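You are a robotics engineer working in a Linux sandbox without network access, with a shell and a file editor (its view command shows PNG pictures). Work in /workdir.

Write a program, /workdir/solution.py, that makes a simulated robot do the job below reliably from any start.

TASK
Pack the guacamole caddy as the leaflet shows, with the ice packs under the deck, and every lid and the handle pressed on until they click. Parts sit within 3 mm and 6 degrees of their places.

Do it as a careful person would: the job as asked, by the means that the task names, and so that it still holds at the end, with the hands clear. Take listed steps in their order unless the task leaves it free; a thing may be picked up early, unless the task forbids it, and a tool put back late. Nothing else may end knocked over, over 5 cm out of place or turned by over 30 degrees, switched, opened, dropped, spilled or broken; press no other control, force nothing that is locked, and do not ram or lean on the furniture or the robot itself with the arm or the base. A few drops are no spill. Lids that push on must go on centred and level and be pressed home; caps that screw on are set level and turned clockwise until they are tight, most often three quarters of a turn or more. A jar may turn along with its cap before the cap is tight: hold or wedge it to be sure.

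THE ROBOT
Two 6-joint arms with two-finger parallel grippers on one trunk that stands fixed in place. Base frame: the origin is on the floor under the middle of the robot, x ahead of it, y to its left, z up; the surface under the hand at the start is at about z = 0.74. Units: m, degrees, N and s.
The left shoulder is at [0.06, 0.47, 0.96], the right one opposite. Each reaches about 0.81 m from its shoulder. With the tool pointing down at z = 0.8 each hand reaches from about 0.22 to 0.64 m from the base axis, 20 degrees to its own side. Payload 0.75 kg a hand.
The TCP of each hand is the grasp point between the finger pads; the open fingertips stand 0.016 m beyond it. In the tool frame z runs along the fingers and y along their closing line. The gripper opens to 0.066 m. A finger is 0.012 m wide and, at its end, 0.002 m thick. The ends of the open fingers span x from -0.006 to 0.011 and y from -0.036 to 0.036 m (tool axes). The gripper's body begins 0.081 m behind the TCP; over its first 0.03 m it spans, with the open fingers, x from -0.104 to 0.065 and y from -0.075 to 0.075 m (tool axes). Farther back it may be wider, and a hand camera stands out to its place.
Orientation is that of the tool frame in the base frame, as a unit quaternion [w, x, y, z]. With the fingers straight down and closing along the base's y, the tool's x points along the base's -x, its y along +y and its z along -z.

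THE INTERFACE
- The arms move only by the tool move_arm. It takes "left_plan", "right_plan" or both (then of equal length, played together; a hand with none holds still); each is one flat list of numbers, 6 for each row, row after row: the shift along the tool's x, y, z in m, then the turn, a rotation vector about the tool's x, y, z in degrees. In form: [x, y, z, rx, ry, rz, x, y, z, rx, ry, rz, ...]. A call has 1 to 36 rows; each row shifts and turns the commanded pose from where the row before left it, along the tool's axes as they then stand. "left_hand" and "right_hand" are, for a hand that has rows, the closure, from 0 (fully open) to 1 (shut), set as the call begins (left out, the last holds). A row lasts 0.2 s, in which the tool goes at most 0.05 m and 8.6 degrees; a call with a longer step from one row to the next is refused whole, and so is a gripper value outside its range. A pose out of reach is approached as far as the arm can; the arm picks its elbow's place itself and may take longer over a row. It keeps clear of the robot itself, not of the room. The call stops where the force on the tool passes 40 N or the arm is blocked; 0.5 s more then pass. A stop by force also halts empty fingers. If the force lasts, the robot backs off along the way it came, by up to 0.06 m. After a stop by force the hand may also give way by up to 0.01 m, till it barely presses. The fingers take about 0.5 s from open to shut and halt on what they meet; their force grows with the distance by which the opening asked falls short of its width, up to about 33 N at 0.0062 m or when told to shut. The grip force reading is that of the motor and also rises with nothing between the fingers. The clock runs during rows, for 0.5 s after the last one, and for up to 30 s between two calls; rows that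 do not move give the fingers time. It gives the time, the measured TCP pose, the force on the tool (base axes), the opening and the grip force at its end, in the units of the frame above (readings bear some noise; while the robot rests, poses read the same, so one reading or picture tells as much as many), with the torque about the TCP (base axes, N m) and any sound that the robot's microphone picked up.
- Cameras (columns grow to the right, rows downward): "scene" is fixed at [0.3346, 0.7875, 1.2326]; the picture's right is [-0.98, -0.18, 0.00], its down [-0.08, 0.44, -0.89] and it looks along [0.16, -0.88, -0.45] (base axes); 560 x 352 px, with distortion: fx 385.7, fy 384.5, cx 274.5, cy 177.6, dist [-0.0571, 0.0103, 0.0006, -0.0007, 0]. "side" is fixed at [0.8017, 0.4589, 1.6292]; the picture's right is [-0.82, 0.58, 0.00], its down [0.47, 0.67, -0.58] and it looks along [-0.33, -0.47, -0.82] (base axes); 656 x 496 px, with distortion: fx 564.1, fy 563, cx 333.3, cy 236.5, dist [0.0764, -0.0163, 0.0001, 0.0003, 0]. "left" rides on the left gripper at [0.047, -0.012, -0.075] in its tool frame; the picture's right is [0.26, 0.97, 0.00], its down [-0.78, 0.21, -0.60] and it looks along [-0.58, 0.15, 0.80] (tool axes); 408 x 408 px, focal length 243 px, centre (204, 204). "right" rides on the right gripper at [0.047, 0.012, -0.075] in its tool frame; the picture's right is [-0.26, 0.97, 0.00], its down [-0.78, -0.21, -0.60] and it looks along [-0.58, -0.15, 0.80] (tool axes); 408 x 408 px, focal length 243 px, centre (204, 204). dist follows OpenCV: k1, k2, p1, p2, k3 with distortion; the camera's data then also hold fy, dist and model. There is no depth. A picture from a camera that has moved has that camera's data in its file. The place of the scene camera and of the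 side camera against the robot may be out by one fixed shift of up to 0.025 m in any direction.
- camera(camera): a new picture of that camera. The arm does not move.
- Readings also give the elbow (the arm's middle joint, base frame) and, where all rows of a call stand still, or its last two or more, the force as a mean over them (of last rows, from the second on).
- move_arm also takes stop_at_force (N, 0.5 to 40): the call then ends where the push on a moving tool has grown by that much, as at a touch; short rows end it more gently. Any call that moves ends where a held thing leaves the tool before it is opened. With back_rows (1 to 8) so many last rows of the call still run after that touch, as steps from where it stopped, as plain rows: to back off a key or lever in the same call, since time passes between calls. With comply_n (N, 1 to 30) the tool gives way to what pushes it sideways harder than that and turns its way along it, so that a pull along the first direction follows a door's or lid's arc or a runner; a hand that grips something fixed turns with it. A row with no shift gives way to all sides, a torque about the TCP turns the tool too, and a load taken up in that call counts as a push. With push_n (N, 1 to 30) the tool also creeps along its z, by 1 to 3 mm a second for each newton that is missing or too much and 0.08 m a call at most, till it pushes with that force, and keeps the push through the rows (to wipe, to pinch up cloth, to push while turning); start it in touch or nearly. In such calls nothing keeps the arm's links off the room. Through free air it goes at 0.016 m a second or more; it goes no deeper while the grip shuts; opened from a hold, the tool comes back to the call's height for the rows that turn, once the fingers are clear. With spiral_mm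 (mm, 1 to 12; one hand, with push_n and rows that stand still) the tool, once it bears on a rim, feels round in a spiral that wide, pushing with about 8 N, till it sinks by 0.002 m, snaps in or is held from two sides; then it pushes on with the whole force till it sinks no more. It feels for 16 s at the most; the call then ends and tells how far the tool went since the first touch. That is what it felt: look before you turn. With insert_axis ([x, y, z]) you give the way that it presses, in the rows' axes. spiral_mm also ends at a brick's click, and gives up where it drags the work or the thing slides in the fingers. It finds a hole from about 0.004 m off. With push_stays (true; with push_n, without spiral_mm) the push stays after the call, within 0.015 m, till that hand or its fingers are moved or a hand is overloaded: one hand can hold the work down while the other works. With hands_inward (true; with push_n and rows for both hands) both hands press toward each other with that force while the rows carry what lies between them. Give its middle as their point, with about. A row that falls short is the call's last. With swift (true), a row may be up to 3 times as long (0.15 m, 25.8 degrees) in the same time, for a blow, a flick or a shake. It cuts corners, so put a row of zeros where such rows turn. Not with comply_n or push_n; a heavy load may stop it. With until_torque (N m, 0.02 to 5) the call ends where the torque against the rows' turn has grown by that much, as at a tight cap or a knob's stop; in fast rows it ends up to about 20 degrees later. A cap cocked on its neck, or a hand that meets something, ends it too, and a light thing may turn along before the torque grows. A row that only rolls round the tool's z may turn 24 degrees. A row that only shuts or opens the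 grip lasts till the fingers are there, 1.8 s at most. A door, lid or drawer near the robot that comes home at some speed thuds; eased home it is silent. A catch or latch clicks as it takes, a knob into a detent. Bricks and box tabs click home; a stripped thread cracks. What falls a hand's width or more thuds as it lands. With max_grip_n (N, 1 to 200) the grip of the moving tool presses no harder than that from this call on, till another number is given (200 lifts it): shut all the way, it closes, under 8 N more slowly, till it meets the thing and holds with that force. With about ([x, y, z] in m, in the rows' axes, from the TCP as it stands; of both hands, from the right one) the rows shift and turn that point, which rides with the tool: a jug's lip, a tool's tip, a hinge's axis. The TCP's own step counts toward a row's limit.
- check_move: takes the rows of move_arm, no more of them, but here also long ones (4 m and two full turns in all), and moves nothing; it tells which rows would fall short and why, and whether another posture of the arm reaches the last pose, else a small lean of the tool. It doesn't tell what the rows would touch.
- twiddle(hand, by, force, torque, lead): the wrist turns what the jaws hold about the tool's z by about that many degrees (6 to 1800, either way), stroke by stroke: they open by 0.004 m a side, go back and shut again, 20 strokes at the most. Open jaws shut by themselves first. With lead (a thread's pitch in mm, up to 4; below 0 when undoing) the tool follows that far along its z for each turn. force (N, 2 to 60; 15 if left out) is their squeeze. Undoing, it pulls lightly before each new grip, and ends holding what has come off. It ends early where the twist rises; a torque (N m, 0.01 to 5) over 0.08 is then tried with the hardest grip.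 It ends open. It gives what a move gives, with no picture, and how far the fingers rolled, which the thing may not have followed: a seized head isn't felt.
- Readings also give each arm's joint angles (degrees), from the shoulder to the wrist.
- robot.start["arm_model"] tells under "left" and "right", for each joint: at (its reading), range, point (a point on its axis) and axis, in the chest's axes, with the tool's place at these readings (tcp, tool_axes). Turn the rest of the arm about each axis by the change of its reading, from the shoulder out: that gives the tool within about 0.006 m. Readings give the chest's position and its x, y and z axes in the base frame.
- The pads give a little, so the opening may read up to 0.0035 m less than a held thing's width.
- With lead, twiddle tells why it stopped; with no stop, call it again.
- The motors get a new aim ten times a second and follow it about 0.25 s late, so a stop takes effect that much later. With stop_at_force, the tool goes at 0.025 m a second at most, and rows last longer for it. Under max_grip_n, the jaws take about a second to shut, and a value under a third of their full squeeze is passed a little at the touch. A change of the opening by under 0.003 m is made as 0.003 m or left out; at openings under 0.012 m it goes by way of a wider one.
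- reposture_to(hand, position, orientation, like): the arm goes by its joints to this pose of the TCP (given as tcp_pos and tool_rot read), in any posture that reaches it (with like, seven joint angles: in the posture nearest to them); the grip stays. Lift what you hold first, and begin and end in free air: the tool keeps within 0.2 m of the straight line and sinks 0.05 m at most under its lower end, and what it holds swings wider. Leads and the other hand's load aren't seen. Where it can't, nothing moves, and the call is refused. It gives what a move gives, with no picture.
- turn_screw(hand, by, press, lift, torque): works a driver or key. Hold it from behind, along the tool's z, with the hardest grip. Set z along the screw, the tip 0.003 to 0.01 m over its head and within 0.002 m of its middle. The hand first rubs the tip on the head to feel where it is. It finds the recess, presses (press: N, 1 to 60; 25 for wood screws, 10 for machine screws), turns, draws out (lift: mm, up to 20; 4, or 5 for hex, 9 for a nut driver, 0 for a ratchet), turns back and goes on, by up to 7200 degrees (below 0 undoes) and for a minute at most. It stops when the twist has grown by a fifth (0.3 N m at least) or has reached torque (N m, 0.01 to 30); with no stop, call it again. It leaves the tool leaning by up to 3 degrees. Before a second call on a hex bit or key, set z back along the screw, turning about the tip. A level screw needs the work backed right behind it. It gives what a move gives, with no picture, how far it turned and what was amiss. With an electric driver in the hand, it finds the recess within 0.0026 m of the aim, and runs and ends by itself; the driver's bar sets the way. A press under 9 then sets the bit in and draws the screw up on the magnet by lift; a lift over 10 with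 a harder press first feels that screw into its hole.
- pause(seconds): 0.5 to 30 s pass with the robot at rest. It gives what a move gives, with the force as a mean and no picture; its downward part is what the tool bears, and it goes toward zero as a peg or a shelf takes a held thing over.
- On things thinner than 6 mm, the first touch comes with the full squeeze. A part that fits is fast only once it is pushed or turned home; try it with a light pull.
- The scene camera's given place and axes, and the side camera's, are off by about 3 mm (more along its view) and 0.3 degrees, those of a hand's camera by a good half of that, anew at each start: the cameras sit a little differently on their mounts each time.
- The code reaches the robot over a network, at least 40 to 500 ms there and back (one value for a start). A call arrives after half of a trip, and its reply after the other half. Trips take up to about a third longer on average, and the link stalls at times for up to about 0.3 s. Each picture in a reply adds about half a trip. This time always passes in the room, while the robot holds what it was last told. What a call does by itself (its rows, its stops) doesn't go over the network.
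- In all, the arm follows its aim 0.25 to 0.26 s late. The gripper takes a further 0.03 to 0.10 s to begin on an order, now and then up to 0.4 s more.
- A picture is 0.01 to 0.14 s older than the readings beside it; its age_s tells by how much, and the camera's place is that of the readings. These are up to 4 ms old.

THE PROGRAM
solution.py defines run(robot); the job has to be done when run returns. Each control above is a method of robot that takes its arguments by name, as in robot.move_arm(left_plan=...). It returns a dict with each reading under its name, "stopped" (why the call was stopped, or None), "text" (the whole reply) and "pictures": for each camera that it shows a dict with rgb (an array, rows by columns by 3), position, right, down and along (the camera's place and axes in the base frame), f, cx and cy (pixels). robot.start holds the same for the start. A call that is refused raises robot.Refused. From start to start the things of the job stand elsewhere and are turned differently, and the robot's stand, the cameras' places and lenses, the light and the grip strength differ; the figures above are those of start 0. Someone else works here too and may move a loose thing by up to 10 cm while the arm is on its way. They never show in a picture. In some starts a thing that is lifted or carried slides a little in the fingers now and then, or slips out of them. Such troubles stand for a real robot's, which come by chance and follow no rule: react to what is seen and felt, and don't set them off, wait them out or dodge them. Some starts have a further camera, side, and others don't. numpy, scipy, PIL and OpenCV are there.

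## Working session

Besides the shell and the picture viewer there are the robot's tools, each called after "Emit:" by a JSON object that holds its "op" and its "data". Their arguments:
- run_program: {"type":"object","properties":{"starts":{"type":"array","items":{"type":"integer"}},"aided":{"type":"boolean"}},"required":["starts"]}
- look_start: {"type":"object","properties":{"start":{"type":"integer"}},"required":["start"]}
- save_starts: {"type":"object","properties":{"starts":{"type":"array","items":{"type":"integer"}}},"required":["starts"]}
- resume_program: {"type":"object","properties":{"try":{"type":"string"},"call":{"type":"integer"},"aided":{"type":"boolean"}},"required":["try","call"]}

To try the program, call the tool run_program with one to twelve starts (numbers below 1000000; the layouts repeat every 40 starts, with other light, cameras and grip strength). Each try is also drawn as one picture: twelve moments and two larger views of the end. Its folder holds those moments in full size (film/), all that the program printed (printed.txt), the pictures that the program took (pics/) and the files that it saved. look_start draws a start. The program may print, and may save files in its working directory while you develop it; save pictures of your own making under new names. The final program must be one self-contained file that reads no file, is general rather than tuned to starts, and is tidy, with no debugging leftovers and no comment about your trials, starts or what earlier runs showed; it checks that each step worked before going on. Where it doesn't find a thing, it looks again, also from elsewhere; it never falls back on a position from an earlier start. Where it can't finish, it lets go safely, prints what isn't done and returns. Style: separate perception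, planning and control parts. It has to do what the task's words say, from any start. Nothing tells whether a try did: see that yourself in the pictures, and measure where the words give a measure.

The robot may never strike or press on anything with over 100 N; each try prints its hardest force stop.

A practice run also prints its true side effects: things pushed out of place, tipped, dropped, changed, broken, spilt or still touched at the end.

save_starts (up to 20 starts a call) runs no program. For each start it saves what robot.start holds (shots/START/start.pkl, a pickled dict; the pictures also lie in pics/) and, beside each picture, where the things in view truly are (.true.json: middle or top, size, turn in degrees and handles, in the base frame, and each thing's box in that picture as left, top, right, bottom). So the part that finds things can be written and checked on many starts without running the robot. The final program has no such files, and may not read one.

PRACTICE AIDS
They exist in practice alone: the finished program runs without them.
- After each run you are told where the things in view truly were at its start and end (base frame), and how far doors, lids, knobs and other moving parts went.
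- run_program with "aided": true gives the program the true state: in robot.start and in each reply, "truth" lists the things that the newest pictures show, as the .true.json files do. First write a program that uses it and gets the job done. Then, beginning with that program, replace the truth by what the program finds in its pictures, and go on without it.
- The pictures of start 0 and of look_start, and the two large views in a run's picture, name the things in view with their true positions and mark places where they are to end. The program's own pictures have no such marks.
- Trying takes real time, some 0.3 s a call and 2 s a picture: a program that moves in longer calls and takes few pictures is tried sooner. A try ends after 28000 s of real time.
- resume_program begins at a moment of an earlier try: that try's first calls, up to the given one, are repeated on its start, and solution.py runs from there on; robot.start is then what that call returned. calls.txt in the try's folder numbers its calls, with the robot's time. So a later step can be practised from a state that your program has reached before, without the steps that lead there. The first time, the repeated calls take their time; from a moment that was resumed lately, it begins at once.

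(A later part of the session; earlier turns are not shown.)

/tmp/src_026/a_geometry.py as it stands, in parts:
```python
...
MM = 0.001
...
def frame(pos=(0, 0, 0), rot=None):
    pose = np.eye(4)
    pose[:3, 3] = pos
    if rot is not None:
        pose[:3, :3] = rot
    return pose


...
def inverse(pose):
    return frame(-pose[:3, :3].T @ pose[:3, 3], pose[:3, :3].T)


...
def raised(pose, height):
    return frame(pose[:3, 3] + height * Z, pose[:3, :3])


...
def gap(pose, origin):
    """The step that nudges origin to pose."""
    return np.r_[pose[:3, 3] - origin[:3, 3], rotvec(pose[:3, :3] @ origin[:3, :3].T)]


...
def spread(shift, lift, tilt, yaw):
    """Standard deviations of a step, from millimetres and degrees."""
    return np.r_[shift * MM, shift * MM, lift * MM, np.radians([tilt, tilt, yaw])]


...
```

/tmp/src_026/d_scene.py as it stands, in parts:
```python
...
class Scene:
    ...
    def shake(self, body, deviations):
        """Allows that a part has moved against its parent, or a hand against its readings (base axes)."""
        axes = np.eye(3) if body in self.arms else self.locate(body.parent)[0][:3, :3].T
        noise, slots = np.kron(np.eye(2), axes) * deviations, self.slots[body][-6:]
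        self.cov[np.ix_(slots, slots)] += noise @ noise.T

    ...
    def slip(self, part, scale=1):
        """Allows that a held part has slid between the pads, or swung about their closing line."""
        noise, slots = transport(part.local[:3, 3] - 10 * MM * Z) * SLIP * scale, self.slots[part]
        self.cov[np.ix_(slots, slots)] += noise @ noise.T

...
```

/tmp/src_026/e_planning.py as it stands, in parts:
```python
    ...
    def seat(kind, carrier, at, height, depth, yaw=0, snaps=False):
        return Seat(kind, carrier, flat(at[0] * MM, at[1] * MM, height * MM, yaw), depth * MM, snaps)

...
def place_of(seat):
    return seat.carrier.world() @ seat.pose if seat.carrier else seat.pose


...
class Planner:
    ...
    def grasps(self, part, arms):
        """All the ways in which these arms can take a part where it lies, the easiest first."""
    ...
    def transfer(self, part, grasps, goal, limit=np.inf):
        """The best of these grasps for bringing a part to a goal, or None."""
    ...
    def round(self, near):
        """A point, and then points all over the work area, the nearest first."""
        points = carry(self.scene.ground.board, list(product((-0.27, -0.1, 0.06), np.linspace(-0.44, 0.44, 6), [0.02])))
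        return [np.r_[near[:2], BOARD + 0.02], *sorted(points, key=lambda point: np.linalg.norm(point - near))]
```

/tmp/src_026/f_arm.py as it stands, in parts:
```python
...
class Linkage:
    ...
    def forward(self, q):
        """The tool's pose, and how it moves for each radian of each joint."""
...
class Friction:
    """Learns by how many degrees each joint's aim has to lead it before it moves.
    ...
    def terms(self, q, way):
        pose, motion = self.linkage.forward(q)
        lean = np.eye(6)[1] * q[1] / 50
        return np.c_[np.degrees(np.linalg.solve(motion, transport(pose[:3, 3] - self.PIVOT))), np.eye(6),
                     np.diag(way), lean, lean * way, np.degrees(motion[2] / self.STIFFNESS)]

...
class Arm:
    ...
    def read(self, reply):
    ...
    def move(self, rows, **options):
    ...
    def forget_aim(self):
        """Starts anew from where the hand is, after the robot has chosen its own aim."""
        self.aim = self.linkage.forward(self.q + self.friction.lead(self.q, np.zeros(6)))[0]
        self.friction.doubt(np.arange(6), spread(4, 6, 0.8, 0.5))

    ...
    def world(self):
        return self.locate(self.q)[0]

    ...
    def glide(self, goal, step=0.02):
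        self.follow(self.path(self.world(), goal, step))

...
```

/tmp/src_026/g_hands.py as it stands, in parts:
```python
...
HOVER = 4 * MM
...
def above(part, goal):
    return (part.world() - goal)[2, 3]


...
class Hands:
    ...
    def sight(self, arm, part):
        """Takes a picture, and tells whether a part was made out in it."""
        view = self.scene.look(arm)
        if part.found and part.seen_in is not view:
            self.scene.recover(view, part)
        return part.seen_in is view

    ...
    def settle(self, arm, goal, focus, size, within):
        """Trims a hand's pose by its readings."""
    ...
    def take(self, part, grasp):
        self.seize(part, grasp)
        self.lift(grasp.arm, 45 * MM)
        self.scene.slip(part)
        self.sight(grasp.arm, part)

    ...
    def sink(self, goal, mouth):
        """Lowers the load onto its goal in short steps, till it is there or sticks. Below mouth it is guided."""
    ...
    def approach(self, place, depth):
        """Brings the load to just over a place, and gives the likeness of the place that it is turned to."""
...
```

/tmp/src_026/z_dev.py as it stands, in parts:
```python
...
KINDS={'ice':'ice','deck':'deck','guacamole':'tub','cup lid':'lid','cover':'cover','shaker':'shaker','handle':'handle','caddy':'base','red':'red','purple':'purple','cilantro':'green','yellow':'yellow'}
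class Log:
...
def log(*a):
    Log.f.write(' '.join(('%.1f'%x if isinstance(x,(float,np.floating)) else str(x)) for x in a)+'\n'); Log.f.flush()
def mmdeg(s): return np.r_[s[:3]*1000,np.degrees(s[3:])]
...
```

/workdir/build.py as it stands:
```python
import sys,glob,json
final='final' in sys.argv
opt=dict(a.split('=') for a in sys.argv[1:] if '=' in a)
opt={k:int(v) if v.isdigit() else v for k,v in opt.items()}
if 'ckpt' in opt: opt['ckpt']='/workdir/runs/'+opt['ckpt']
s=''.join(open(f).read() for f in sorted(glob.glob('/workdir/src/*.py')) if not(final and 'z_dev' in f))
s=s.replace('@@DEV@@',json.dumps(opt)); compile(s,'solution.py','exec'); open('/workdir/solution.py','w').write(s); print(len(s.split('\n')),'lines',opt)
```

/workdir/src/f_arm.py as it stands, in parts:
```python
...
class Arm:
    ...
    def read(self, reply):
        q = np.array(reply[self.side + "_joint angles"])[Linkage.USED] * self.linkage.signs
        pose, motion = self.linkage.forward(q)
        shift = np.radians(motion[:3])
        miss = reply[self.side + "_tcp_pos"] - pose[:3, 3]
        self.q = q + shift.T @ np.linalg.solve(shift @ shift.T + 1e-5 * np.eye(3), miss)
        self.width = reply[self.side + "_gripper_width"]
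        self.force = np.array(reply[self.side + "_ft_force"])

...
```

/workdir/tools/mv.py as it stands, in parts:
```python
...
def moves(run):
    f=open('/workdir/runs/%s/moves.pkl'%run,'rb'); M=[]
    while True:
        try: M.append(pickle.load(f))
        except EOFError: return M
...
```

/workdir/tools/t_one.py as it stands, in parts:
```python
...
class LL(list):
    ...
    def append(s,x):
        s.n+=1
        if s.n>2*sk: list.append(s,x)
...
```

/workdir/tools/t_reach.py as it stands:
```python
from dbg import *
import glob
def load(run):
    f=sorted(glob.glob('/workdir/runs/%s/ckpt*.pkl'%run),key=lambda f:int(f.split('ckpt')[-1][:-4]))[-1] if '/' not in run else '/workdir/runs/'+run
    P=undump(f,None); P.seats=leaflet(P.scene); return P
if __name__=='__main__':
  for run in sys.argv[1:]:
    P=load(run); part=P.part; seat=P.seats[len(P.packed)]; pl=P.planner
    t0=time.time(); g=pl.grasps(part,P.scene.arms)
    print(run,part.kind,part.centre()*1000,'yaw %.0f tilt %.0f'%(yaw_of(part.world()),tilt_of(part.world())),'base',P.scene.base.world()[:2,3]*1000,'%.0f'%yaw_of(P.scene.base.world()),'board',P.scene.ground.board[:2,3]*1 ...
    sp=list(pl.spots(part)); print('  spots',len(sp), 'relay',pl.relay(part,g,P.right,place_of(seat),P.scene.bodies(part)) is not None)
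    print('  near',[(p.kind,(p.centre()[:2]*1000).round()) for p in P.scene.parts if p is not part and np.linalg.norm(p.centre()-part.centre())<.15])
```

```bash
cd /workdir && sed -n 100,106p runs/026_start19/calls.txt | cut -c1-300; ls runs/026_start19 | grep -v "^look\|^ckpt" | tr '\n' ' '; ls runs/026_start19/ckpt*|tr '\n' ' '; ls exp; cd tools; cat > x.py <<'EOF'
from t_reach import *
P=load('026_start12'); R=P.right
M=[]
with open('/workdir/runs/026_start12/moves.pkl','rb') as f:
    while 1:
        try: M.append(pickle.load(f))
        except EOFError: break
rows=[]
for m in M:
    if m['side']!='right' or m['n']<60: continue
    q=m['q']; pose,J=R.linkage.forward(q); d=m['aims'][-1]-q-R.friction.terms(q,np.zeros(6))[:,6:]@m['state'][6:]
    dx=J[:3]@np.radians(d); C=J[:3]@np.diag(1/Friction.STIFFNESS)@J[:3].T
    rows.append(np.r_[dx*1000,-C@m['F']*1000])
rows=np.array(rows); print(len(rows)); print(rows[100:112].round(1))
for i in range(3): print(np.polyfit(rows[:,3+i],rows[:,i],1),np.corrcoef(rows[:,i],rows[:,3+i])[0,1],rows[:,i].std())
EOF
python x.py
```

```text
100 227.6 s move_arm
101 229.2 s move_arm
102 229.3 s camera
103 231.2 s move_arm
104 232.8 s move_arm
105 250.5 s move_arm
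106 252.3 s move_arm
calls.txt film film.png log.txt moves.pkl pics printed.txt solution.py survey.jpg survey.pkl runs/026_start19/ckpt000.pkl runs/026_start19/ckpt016.pkl runs/026_start19/ckpt036.pkl runs/026_start19/ckpt054.pkl runs/026_start19/ckpt065.pkl runs/026_start19/ckpt083.pkl runs/026_start19/ckpt144.pkl runs/026_start19/ckpt146.pkl runs/026_start19/ckpt148.pkl probe.py
servo1.py
servo2.py
servo_base.py
spiral.py
stir.py
survey.py
480
[[  1.1   0.3   7.1   0.1  -2.5   1.8]
 [ -0.7  -1.   -0.4   0.9   2.5   4.3]
 [ -0.7  -0.8  -0.3   2.3  -0.5   3.3]
 [ -0.4   0.1  -2.7   0.8   3.3   4.9]
 [ -1.8  -1.4 -11.7   4.2   0.    3.3]
 [ -2.5  -1.7 -12.    3.4   1.9   4.4]
 [ -1.    0.9  -5.2   3.9   1.6   6. ]
 [ -0.    0.7  -0.5  -1.3   0.4   0.6]
 [ -0.9  -1.   -4.7   2.5   3.8   6.2]
 [ -1.5  -1.2  -7.9   6.4  -0.8   6.2]
 [ -1.6  -0.9  -7.5   1.3   4.2   5.1]
 [ -1.6  -1.   -3.   -1.8   0.8   0.5]]
[ 0.   -0.48] 0.006406688053642839 1.2267382179213848
[ 0.05 -0.36] 0.10134001665248049 0.9469121313692677
[ 0.15 -2.78] 0.09303444572984824 5.834566740193648
```

```bash
cd /workdir && cat exp/stir.py exp/spiral.py; grep -l "STIR\|stir" runs/*/log.txt | head; for f in $(grep -l "STIR\|stir" runs/*/log.txt | head -3); do grep "STIR\|stir" $f | head -14 | cut -c1-160; done
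```

```text
H,sc,pl=P.hands,P.scene,P.planner; seat=P.seats[len(P.packed)]; goal0=place_of(seat)
part=min((e for e in sc.of_kind(seat.kind) if e not in P.packed),key=lambda e:(e.parent is None,e.world()[0,3]))
g=pl.transfer(part,pl.grasps(part,sc.arms),goal0); H.take(part,g); arm=g.arm
like=H.approach(lambda:place_of(seat),seat.depth)
def truth():
    T=robot.camera(camera='left')['truth']; f=lambda k:[t for t in T if next((v for n,v in KINDS.items() if n in t['name']),0)==k]
    t=min(f(part.kind) or [dict(centre=[0,0,0],tilt=0)],key=lambda t:np.linalg.norm(t['centre']-part.world()[:3,3])); b=f('base')
    return 'T z%.0f t%d base%s'%(t['centre'][2]*1000,t['tilt'],b and np.array(b[0]['centre'][:2])*1000)
R=arm.peer
H.travel(R,next(pl.viewpoints(R,goal0[:3,3],(.24,.3))))
for k,(dx,dy) in enumerate(DEV.get('offs') and eval(DEV['offs']) or [(3,0),(-3,0),(0,3),(0,-3),(3,3),(-3,3),(-3,-3),(3,-3),(2,0),(-2,0),(0,2),(0,-2)]):
    goal=lambda:place_of(seat)@frame((dx*MM,dy*MM,0))@like
    arm.glide(raised(goal(),seat.depth+HOVER)@inverse(part.local),8*MM)
    H.settle(arm,raised(goal(),seat.depth+HOVER)@inverse(part.local),part.local[:3,3],part.size,.7*MM); sc.slip(part); H.sight(arm,part); H.sight(R,part)
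    H.settle(arm,raised(goal(),seat.depth+HOVER)@inverse(part.local),part.local[:3,3],part.size,.7*MM)
    H.sink(goal(),seat.depth-3*MM); a=above(part,goal())*1000; o='%s sink %.1f %s'%((dx,dy),a,truth())
    arm.stir(goal()[:3,3],part.local[:3,3],DEV.get('r',6)*MM,DEV.get('d',4)*MM); H.check(arm); o+=' | stir %.1f F%s'%(above(part,goal())*1000,arm.force)
    g2=goal().copy(); g2[:2,3]=part.world()[:2,3]; H.sink(g2,seat.depth-3*MM)
    log('EXP',o,'| end %.1f'%(above(part,goal())*1000),truth()); sc.shake(sc.base,spread(2,0,0,1))
H,sc,pl=P.hands,P.scene,P.planner; seat=P.seats[len(P.packed)]; goal0=place_of(seat)
part=min((e for e in sc.of_kind(seat.kind) if e not in P.packed),key=lambda e:(e.parent is None,e.world()[0,3]))
g=pl.transfer(part,pl.grasps(part,sc.arms),goal0); H.take(part,g); arm=g.arm
like=H.approach(lambda:place_of(seat),seat.depth)
def truth():
    T=robot.camera(camera='left')['truth']; f=lambda k:[t for t in T if next((v for n,v in KINDS.items() if n in t['name']),0)==k]
    t=min(f(part.kind) or [dict(centre=[0,0,0],tilt=0)],key=lambda t:np.linalg.norm(t['centre']-part.world()[:3,3])); b=f('base')
    return 'T z%.0f t%d base%s'%(t['centre'][2]*1000,t['tilt'],b and np.array(b[0]['centre'][:2])*1000)
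R=arm.peer
H.travel(R,next(pl.viewpoints(R,goal0[:3,3],(.24,.3))))
for k,(dx,dy) in enumerate([(3,0),(-3,0),(0,3),(0,-3),(3,3),(-3,3),(-3,-3),(3,-3)]):
    goal=lambda:place_of(seat)@frame((dx*MM,dy*MM,0))@like
    arm.glide(raised(goal(),seat.depth+HOVER)@inverse(part.local),8*MM)
    H.settle(arm,raised(goal(),seat.depth+HOVER)@inverse(part.local),part.local[:3,3],part.size,.7*MM); sc.slip(part); H.sight(arm,part); H.sight(R,part)
    H.settle(arm,raised(goal(),seat.depth+HOVER)@inverse(part.local),part.local[:3,3],part.size,.7*MM)
    H.sink(goal(),seat.depth-3*MM); a=above(part,goal())*1000; o='%s sink %.1f %s'%((dx,dy),a,truth())
    b=part.world(); t0=Log.t
    if a>2.5:
        arm.move(np.zeros((2,6)),push_n=DEV.get('n',6),spiral_mm=DEV.get('r',6),insert_axis=(-arm.world()[2,:3]).tolist())
        log('TEXT',Log.last['text'][:420].replace('\n',' | '))
        o+=' | spiral %.1f moved %s F%s dt %.0f'%(above(part,goal())*1000,(part.world()-b)[:3,3]*1000,arm.force,Log.t-t0)
        arm.aim=arm.linkage.forward(arm.q)[0]; arm.friction.doubt(np.arange(6), spread(5, 8, 1, 0.5))
    log('EXP',o,truth()); sc.shake(sc.base,spread(2,0,0,1))
runs/022_start4/log.txt
    #111 stir  moved [ 0.6 -2.2 -1.5] err [ 0.6 -2.2 -1.5 -0.6  0.4 -0.2] F [ 0.  -1.3  2.1] w 54.1
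EXP (3, 0) sink 6.2 T z770 t1 base[516. -80.] | stir 4.6 F[ 0.  -1.3  2.1] | end 3.5 T z768 t3 base[516. -80.]
    #129 stir  moved [ 0.8  0.  -0.1] err [ 0.8  0.  -0.1 -0.   0.2 -0.1] F [-2.7 -0.9  2.5] w 54.1
EXP (-3, 0) sink 5.8 T z770 t0 base[516. -80.] | stir 5.7 F[-2.7 -0.9  2.5] | end 5.6 T z770 t0 base[516. -80.]
    #147 stir  moved [-1.5  0.1 -4.7] err [-1.5  0.1 -4.7 -0.2  0.4 -0. ] F [-0.4  0.   0.2] w 54.1
EXP (0, 3) sink 6.2 T z770 t1 base[516. -80.] | stir 1.5 F[-0.4  0.   0.2] | end 2.3 T z767 t0 base[515. -82.]
    #162 stir  moved [-0.2 -1.3 -2. ] err [-0.2 -1.3 -2.  -0.5  0.5  0.1] F [2.3 0.5 1.8] w 54.1
EXP (0, -3) sink 5.4 T z770 t0 base[517. -81.] | stir 3.4 F[2.3 0.5 1.8] | end 3.7 T z768 t3 base[517. -81.]
    #181 stir  moved [ 1.  -3.3 -2.5] err [ 1.  -3.3 -2.5 -0.5  0.3 -0.1] F [5.  3.2 3.6] w 54.1
EXP (3, 3) sink 5.1 T z770 t0 base[517. -81.] | stir 2.6 F[5.  3.2 3.6] | end 3.9 T z769 t3 base[516. -81.]
    #200 stir  moved [-0.9 -0.5 -3.7] err [-0.9 -0.5 -3.7 -0.2  0.5 -0.1] F [ 2.7  1.8 -0.1] w 54.1
EXP (-3, 3) sink 5.2 T z770 t0 base[516. -81.] | stir 1.5 F[ 2.7  1.8 -0.1] | end 0.4 T z765 t0 base[516. -82.]
    #216 stir  moved [ 1.2 -1.6 -0.2] err [ 1.2 -1.6 -0.2  0.  -0.  -0.3] F [1.1 0.8 2.7] w 54.1
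EXP (-3, -3) sink 5.1 T z770 t0 base[517. -82.] | stir 5.0 F[1.1 0.8 2.7] | end 4.8 T z770 t0 base[517. -82.]
```

```bash
cd /workdir && cat > exp/relax.py <<'EOF'
H,sc,pl=P.hands,P.scene,P.planner; seat=P.seats[len(P.packed)]; goal0=place_of(seat); part=P.part
g=pl.transfer(part,pl.grasps(part,sc.arms),goal0); H.take(part,g); arm=g.arm
like=H.approach(lambda:place_of(seat),seat.depth)
def truth():
    T=robot.camera(camera='right')['truth']; f=lambda k:[t for t in T if next((v for n,v in KINDS.items() if n in t['name']),0)==k]
    t=min(f(part.kind) or [dict(centre=[0,0,0],tilt=0)],key=lambda t:np.linalg.norm(t['centre']-part.world()[:3,3])); b=f('base')
    return 'T %s t%d base%s'%(np.array(t['centre'])*1000,t['tilt'],b and np.array(b[0]['centre'][:2])*1000)
for k,(dx,dy) in enumerate([(3,0),(-3,0),(0,3),(0,-3),(3,3),(-3,-3)]):
    goal=lambda:place_of(seat)@frame((dx*MM,dy*MM,0))@like
    arm.glide(raised(goal(),seat.depth+HOVER)@inverse(part.local),8*MM)
    H.settle(arm,raised(goal(),seat.depth+HOVER)@inverse(part.local),part.local[:3,3],part.size,.7*MM); sc.slip(part); H.sight(arm,part)
    H.settle(arm,raised(goal(),seat.depth+HOVER)@inverse(part.local),part.local[:3,3],part.size,.7*MM)
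    H.sink(goal(),seat.depth-3*MM); a=above(part,goal())*1000; log('EXP',(dx,dy),'sink',a,truth())
    b=part.world(); t0=Log.t
    arm.move(np.zeros((2,6)),push_n=6,spiral_mm=6 if k<3 else 4,insert_axis=(-arm.world()[2,:3]).tolist())
    log('EXP TEXT',Log.last['text'][:330].replace('\n',' | '))
    log('EXP spiral %.1f moved %s F%s dt %.0f'%(above(part,goal())*1000,(part.world()-b)[:3,3]*1000,arm.force,Log.t-t0),truth()); b=part.world(); t0=Log.t
    if k%2:
        arm.move(np.zeros((8,6)),comply_n=1); arm.forget_aim(); name='comply'
    else:
        arm.forget_aim(); name='repost'
        try:
            rep=robot.reposture_to(hand=arm.side,position=arm.aim[:3,3].tolist(),orientation=np.roll(Rotation.from_matrix(arm.aim[:3,:3]).as_quat(),1).tolist(),like=list(Log.last[arm.side+'_joint angles'])); arm.read(rep)
            log('EXP TEXT',rep['text'][:200].replace('\n',' | '))
        except robot.Refused as e: log('EXP refused',e)
    log('EXP',name,'%.1f moved %s F%s dt %.1f'%(above(part,goal())*1000,(part.world()-b)[:3,3]*1000,arm.force,Log.t-t0),truth())
    w=raised(arm.world(),25*MM); arm.glide(w,8*MM); log('EXP lift err',mmdeg(gap(arm.world(),w)),truth())
    H.settle(arm,w,part.local[:3,3],part.size,.7*MM)
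    sc.shake(sc.base,spread(4,0,0,1.5)); sc.slip(part); H.sight(arm,part)
EOF
python build.py ckpt=026_start19/ckpt083.pkl exp=relax
```

```text
2422 lines {'ckpt': '/workdir/runs/026_start19/ckpt083.pkl', 'exp': 'relax'}
```

Emit:
{"op": "resume_program", "data": {"try": "026_start19", "call": 83, "aided": true}}

```text
start 19: the program ran to its end; ended at 240 s after 20 calls; force stops 0; side effects: caddy ice1 is still touched; picture: runs/027_start19/film.png
truly, at the start (base frame, m): blue ice pack middle [0.462, 0.309, 0.761], turned -118.0 degrees; blue ice pack middle [0.461, 0.137, 0.761], turned 71.0 degrees; white cup deck middle [0.65, 0.195, 0.765], turned -90.0 degrees; guacamole tub middle [0.434, 0.008, 0.777], turned 88.0 degrees; red tomato cup middle [0.63, -0.305, 0.777], turned -90.0 degrees; purple onion cup middle [0.712, -0.305, 0.777], turned -90.0 degrees; green cilantro cup middle [0.63, -0.39, 0.777], turned -90.0 degrees; yellow corn cup middle [0.712, -0.411, 0.777], turned -31.0 degrees; orange chili shaker middle [0.59, -0.455, 0.8], turned -90.0 degrees; green tub cover middle [0.43, -0.181, 0.764], turned 12.0 degrees; white cup lid middle [0.546, -0.305, 0.764], turned -90.0 degrees; white cup lid middle [0.546, -0.392, 0.764], turned -90.0 degrees; white cup lid middle [0.459, -0.305, 0.764], turned -90.0 degrees; white cup lid middle [0.459, -0.411, 0.764], turned -89.0 degrees; carrying handle middle [0.59, -0.508, 0.825], turned 0.0 degrees; long walnut board middle [0.59, -0.1, 0.758], turned -90.0 degrees
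truly, at the end (base frame, m): blue ice pack middle [0.462, 0.309, 0.761], turned -118.0 degrees; blue ice pack middle [0.555, -0.194, 0.765], turned -61.0 degrees; white cup deck middle [0.65, 0.195, 0.765], turned -90.0 degrees; guacamole tub middle [0.326, -0.312, 0.765], turned 150.0 degrees; red tomato cup middle [0.63, -0.305, 0.777], turned -90.0 degrees; purple onion cup middle [0.712, -0.305, 0.777], turned -90.0 degrees; green cilantro cup middle [0.63, -0.39, 0.777], turned -90.0 degrees; yellow corn cup middle [0.712, -0.411, 0.777], turned -31.0 degrees; orange chili shaker middle [0.59, -0.455, 0.8], turned -90.0 degrees; green tub cover middle [0.326, -0.49, 0.752], turned -149.0 degrees; white cup lid middle [0.546, -0.305, 0.764], turned -90.0 degrees; white cup lid middle [0.546, -0.392, 0.764], turned -90.0 degrees; white cup lid middle [0.459, -0.305, 0.764], turned -90.0 degrees; white cup lid middle [0.459, -0.411, 0.764], turned -89.0 degrees; carrying handle middle [0.59, -0.508, 0.825], turned 0.0 degrees; teal caddy base middle [0.517, -0.124, 0.78], turned -61.0 degrees
Traceback (most recent call last):
  File "solution.py", line 2415, in run
    if 'exp' in DEV: exec(open('/workdir/exp/%s.py'%DEV['exp']).read(),dict(globals(),P=P,robot=spy))
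                     ~~~~^^^^^^^^^^^^^^^^^^^^^^^^^^^^^^^^^^^^^^^^^^^^^^^^^^^^^^^^^^^^^^^^^^^^^^^^^^^^
  File "<string>", line 23, in <module>
KeyError: 'right_joint angles'

calls 103 pics 5 t 239.4 real 112 cpu 4
```

```bash
cd /workdir && grep -h "EXP\|Error" runs/027*/log.txt | cut -c1-300
```

```text
EXP (3, 0) sink 6.3 T [ 552. -189.  770.] t0 base[ 514. -124.]
EXP TEXT t: 239.4 | left_tcp_pos: [0.2761, 0.3769, 1.0233] | left_tool_rot: [-0.013, -0.012, 1.0, -0.015] | left_ft_force: [0.7, -0.5, -0.1] | left_mean force: [0.76, -0.23, -0.04] | left_torque: [0.03, 0.06, 0.0] | left_gripper_width: 0.0581 | left_gripper_force: 0.0 | left_joint angles: [21.5, -22
EXP spiral 0.7 moved [ 2.5 -4.6 -5.6] F[-2.5 -0.6  1.1] dt 12 T [ 555. -194.  765.] t0 base[ 517. -124.]
KeyError: 'right_joint angles'
```

```bash
cd /workdir && python - <<'EOF'
s=open('exp/relax.py').read()
s=s.replace("    log('EXP TEXT',Log.last['text'][:330].replace('\\n',' | '))\n","    J=list(Log.last[arm.side+'_joint angles']); log('EXP TEXT',[l for l in Log.last['text'].split('\\n') if not l.startswith(('left_','right_','chest','t:'))][:4])\n")
s=s.replace("like=list(Log.last[arm.side+'_joint angles'])","like=J").replace("log('EXP TEXT',rep['text'][:200].replace('\\n',' | '))","pass")
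open('exp/relax.py','w').write(s)
EOF
```

```text
(no output)
```

Emit:
{"op": "resume_program", "data": {"try": "026_start19", "call": 83, "aided": true}}

```text
start 19: the program ran to its end; ended at 416 s after 119 calls; force stops 0; side effects: caddy ice1 is still touched; picture: runs/028_start19/film.png
truly, at the start (base frame, m): blue ice pack middle [0.462, 0.309, 0.761], turned -118.0 degrees; blue ice pack middle [0.461, 0.137, 0.761], turned 71.0 degrees; white cup deck middle [0.65, 0.195, 0.765], turned -90.0 degrees; guacamole tub middle [0.434, 0.008, 0.777], turned 88.0 degrees; red tomato cup middle [0.63, -0.305, 0.777], turned -90.0 degrees; purple onion cup middle [0.712, -0.305, 0.777], turned -90.0 degrees; green cilantro cup middle [0.63, -0.39, 0.777], turned -90.0 degrees; yellow corn cup middle [0.712, -0.411, 0.777], turned -31.0 degrees; orange chili shaker middle [0.59, -0.455, 0.8], turned -90.0 degrees; green tub cover middle [0.43, -0.181, 0.764], turned 12.0 degrees; white cup lid middle [0.546, -0.305, 0.764], turned -90.0 degrees; white cup lid middle [0.546, -0.392, 0.764], turned -90.0 degrees; white cup lid middle [0.459, -0.305, 0.764], turned -90.0 degrees; white cup lid middle [0.459, -0.411, 0.764], turned -89.0 degrees; carrying handle middle [0.59, -0.508, 0.825], turned 0.0 degrees; long walnut board middle [0.59, -0.1, 0.758], turned -90.0 degrees
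truly, at the end (base frame, m): blue ice pack middle [0.462, 0.309, 0.761], turned -118.0 degrees; blue ice pack middle [0.566, -0.203, 0.789], turned -59.0 degrees; white cup deck middle [0.65, 0.195, 0.765], turned -90.0 degrees; guacamole tub middle [0.326, -0.312, 0.765], turned 150.0 degrees; red tomato cup middle [0.63, -0.305, 0.777], turned -90.0 degrees; purple onion cup middle [0.712, -0.305, 0.777], turned -90.0 degrees; green cilantro cup middle [0.63, -0.39, 0.777], turned -90.0 degrees; yellow corn cup middle [0.712, -0.411, 0.777], turned -31.0 degrees; orange chili shaker middle [0.59, -0.455, 0.8], turned -90.0 degrees; green tub cover middle [0.326, -0.49, 0.752], turned -149.0 degrees; white cup lid middle [0.548, -0.31, 0.764], turned -87.0 degrees; white cup lid middle [0.546, -0.392, 0.764], turned -90.0 degrees; white cup lid middle [0.459, -0.305, 0.764], turned -90.0 degrees; white cup lid middle [0.459, -0.411, 0.764], turned -89.0 degrees; carrying handle middle [0.59, -0.508, 0.825], turned 0.0 degrees; teal caddy base middle [0.523, -0.138, 0.78], turned -58.0 degrees
calls 202 pics 16 t 416.0 real 611 cpu 8
```

```bash
cd /workdir && grep -h "EXP\|Error" runs/028*/log.txt | cut -c1-300
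```

```text
EXP (3, 0) sink 6.8 T [ 552. -189.  771.] t1 base[ 514. -124.]
EXP TEXT ["right joints allow a turn about the tool's z of: [170.0, -170.0]", 'the right tool went since the first touch: [0.0018, -0.0054, -0.0054]', 'stopped in row 2 (right hand): it sank and bears again, or is held from two sides; the commanded pose is now the measured one']
EXP spiral 1.1 moved [ 2.4 -5.4 -5.6] F[-3.  -1.8  2.8] dt 11 T [ 555. -194.  765.] t1 base[ 517. -125.]
EXP repost 1.2 moved [-0.4  0.6  0. ] F[-2.5 -0.3 -1.2] dt 0.9 T [ 554. -194.  765.] t1 base[ 517. -125.]
EXP lift err [ 0.1  0.8 -2.5  0.1  0.2 -0.1] T [ 554. -193.  788.] t0 base[ 517. -125.]
EXP (-3, 0) sink 6.6 T [ 559. -195.  771.] t1 base[ 517. -125.]
EXP TEXT ["right joints allow a turn about the tool's z of: [170.0, -170.0]", 'the right tool went since the first touch: [-0.0043, -0.0017, -0.0057]', 'stopped in row 2 (right hand): it sank and bears again, or is held from two sides; the commanded pose is now the measured one']
EXP spiral 0.9 moved [-3.6 -1.3 -5.7] F[-2.2 -1.3  2.7] dt 12 T [ 555. -197.  765.] t0 base[ 517. -130.]
EXP comply 1.1 moved [-0.   0.2  0.2] F[-2.5 -0.5  0.5] dt 2.3 T [ 555. -197.  765.] t0 base[ 517. -130.]
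EXP lift err [-2.  -1.3 -7.2 -0.3  0.7 -0. ] T [ 553. -198.  783.] t1 base[ 517. -130.]
EXP (0, 3) sink 6.1 T [ 555. -199.  770.] t1 base[ 517. -130.]
EXP TEXT ["right joints allow a turn about the tool's z of: [170.0, -170.0]", 'the right tool went since the first touch: [-0.0026, -0.0031, -0.0051]']
EXP spiral 1.1 moved [-2.5 -2.7 -5.1] F[-3.6 -6.   4.5] dt 17 T [ 553. -202.  765.] t0 base[ 515. -134.]
EXP repost 1.1 moved [0.1 0.2 0.1] F[-0.6 -1.6 -1.5] dt 1.0 T [ 553. -202.  765.] t0 base[ 515. -134.]
EXP lift err [ 0.1 -0.2 -2.9 -0.  -0.   0.1] T [ 553. -202.  787.] t0 base[ 515. -134.]
EXP (0, -3) sink 6.3 T [ 560. -200.  770.] t0 base[ 515. -134.]
EXP TEXT ["right joints allow a turn about the tool's z of: [170.0, -170.0]", 'the right tool went since the first touch: [0.0043, 0.0043, -0.0026]']
EXP spiral 3.8 moved [ 4.5  3.9 -2.5] F[ 0.1 -3.5  7.2] dt 18 T [ 565. -195.  768.] t3 base[ 516. -135.]
EXP comply 3.8 moved [-0.  0.  0.] F[ 0.3 -1.4  9. ] dt 2.3 T [ 565. -195.  768.] t3 base[ 516. -134.]
EXP lift err [ -6.9   0.5 -17.2  -0.7   1.4   0.4] T [ 558. -196.  776.] t1 base[ 516. -134.]
EXP (3, 3) sink 6.6 T [ 554. -200.  770.] t1 base[ 516. -134.]
EXP TEXT ["right joints allow a turn about the tool's z of: [170.0, -170.0]", 'the right tool went since the first touch: [0.0061, -0.0023, -0.0054]', 'stopped in row 2 (right hand): it sank and bears again, or is held from two sides; the commanded pose is now the measured one']
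EXP spiral 1.3 moved [ 6.3 -2.4 -5.3] F[-2.7 -2.5  2.6] dt 10 T [ 560. -202.  765.] t0 base[ 520. -135.]
EXP repost 1.8 moved [-0.1 -0.1  0.5] F[-4.8 -2.5 -1.2] dt 0.9 T [ 560. -202.  766.] t0 base[ 520. -135.]
EXP lift err [ 1.4  0.1 -1.9 -0.1  0.   0.1] T [ 561. -202.  789.] t1 base[ 520. -134.]
EXP (-3, -3) sink 6.5 T [ 566. -201.  770.] t0 base[ 520. -134.]
EXP TEXT ["right joints allow a turn about the tool's z of: [180.0, -170.0]", 'the right tool went since the first touch: [-0.0017, -0.0011, -0.0048]']
EXP spiral 1.2 moved [-1.1 -0.5 -5.3] F[-2.8  0.4 10.7] dt 17 T [ 565. -202.  765.] t1 base[ 524. -137.]
EXP comply 1.3 moved [0.1 0.  0.1] F[ 0.1  2.3 11.1] dt 2.4 T [ 565. -202.  765.] t1 base[ 524. -137.]
EXP lift err [ -3.8  -2.  -15.   -0.2   1.2   0.3] T [ 561. -204.  775.] t2 base[ 523. -138.]
```

```bash
cd /workdir && sed -n '/^class Volume/,$p' src/c_vision.py; grep -h "FALLEN" runs/026*/log.txt | cut -c1-220
```

```text
class Volume:
    """The room round a point, in cells: which are taken, and where several pictures show a part's colours."""

    CELL, COUNT = 4 * MM, np.array([90, 90, 45])

    def __init__(self, views, part, point, bodies, ground):
        self.part, self.corner = part, np.r_[point[:2] - self.CELL * self.COUNT[:2] / 2, TABLE - 2 * self.CELL]
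        cells = self.corner + self.CELL * np.indices(self.COUNT).reshape(3, -1).T
        room = rooms(cells, bodies)
        self.taken = np.minimum(room, rooms(cells, [ground])) < -0.5 * MM
        colours = {part.shape.colour, part.colour}
        alike = [body for body in bodies if body[0].colour in colours]
        self.votes = sum(self.vote(view, colours, cells, room < self.CELL / 2, alike) for view in views) / len(views)
        self.painted = np.any([loft.distance(part.shape.core) < 0 for loft in part.shape.lofts if loft.colour in colours], 0)

    @staticmethod
    def vote(view, colours, cells, solid, alike):
        """For each cell: 1 if a picture shows the colours there, -2 if it shows others, 0 if it can't tell."""
        votes = (3 * sum(view.chance[colour] for colour in colours) - 2) * view.free
        for shape, pose in alike:
            votes[grown(view.silhouette(shape, pose), 2) & (votes > 0)] = 0
        pixels, depth = view.project(cells), np.float32(carry(inverse(view.pose), cells)[:, 2])
        spots = tuple(np.clip(pixels[:, ::-1] // 4, 0, np.array(votes.shape) // 4).astype(int).T)
        nearest = np.ones(np.array(votes.shape) // 4 + 1, np.float32)
        np.minimum.at(nearest, (spots[0][solid], spots[1][solid]), depth[solid])
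        shown = depth < cv2.erode(nearest, np.ones((2, 2)))[spots] + 12 * MM
        return sample(votes, pixels.reshape(-1, 100, 2)).ravel() * shown

    def score(self, places, rots):
        """How well the part agrees with the pictures and keeps out of other things, with its middle at these places."""
        shape = self.part.shape
        points = (shape.core - shape.middle) @ np.swapaxes(rots, -1, -2) + (places - self.corner)[..., None, :]
        index = np.ravel_multi_index(np.moveaxis(np.int32(points / self.CELL + 0.5), -1, 0), self.COUNT, "clip")
        return self.votes[index[..., self.painted]].mean(-1) - 4 * self.taken[index].mean(-1)

    def rate(self, pose):
        return self.score(carry(pose, self.part.shape.middle), pose[:3, :3])

    def appeal(self, places, rots):
        """The score, with a liking for lying low and not upside down."""
        return self.score(places, rots) - 3 * places[..., 2] - (rots[..., 2, 2] < -0.25)

    def guesses(self):
        """The best few unlike poses that a crowd of random ones climbs to."""
        shape, random = self.part.shape, np.random.default_rng(0)
        odds = np.float64(np.maximum(self.votes, 0)) ** 3 * ~self.taken + 1e-12
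        rots = Rotation.random(20000, random).as_matrix()
        cells = np.unravel_index(random.choice(len(odds), len(rots), p=odds / odds.sum()), self.COUNT)
        marks = random.choice(shape.core[self.painted], len(rots)) - shape.middle
        places = self.corner + self.CELL * np.transpose(cells) - (rots @ marks[..., None])[..., 0]
        best = np.argsort(-self.appeal(places, rots))[:200]
        places, rots, size = places[best], rots[best], (shape.high - shape.low).max()
        for step in np.geomspace(10 * MM, 1.5 * MM, 20):
            steps = random.normal(size=(25, 6)) * np.linspace(0, step, 25)[:, None]
            places = places + steps[:, None, :3]
            rots = Rotation.from_rotvec(steps[:, 3:] * 4 / size).as_matrix()[:, None] @ rots
            appeals = self.appeal(places, rots)
            places, rots = (each[appeals.argmax(0), np.arange(len(best))] for each in (places, rots))
        kept = []
        for index in np.argsort(-appeals.max(0)):
            pose = frame(places[index], rots[index]) @ frame(-shape.middle)
            if not any(self.part.resembles(pose, other) for other in kept):
                kept.append(pose)
        return kept[:8]
  #361 FALLEN cover 3 True [ 320.6 -606.7  751.7] tilt 0.4 cov:115/0.92 cov:114/0.92 cov:114/0.91 [([0.318, -0.607, 0.752], 0)]
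  #23 FALLEN ice 3 False [500.   0. 761.] tilt 0.0 ice:12/0.92 ice:14/0.82 ice:13/0.74 [([0.47, 0.122, 0.761], 0)]
  #32 FALLEN ice 3 False [500.   0. 761.] tilt 0.0 ice:22/0.93 ice:21/0.93 ice:41/0.76 [([0.47, 0.122, 0.761], 0)]
  #39 FALLEN ice 3 True [406.2 235.  754.4] tilt 9.7 ice:40/0.96 ice:39/0.96 ice:40/0.96 [([0.403, 0.237, 0.758], 8), ([0.47, 0.122, 0.761], 0)]
  #234 FALLEN deck 3 True [ 515.5 -138.6  800. ] tilt 0.2 dec:418/0.94 dec:326/0.94 dec:451/0.94 [([0.514, -0.134, 0.8], 0)]
  #189 FALLEN deck 3 True [303.   83.  744.3] tilt 0.2 dec:445/0.93 dec:446/0.93 dec:444/0.93 [([0.306, 0.081, 0.744], 0)]
```

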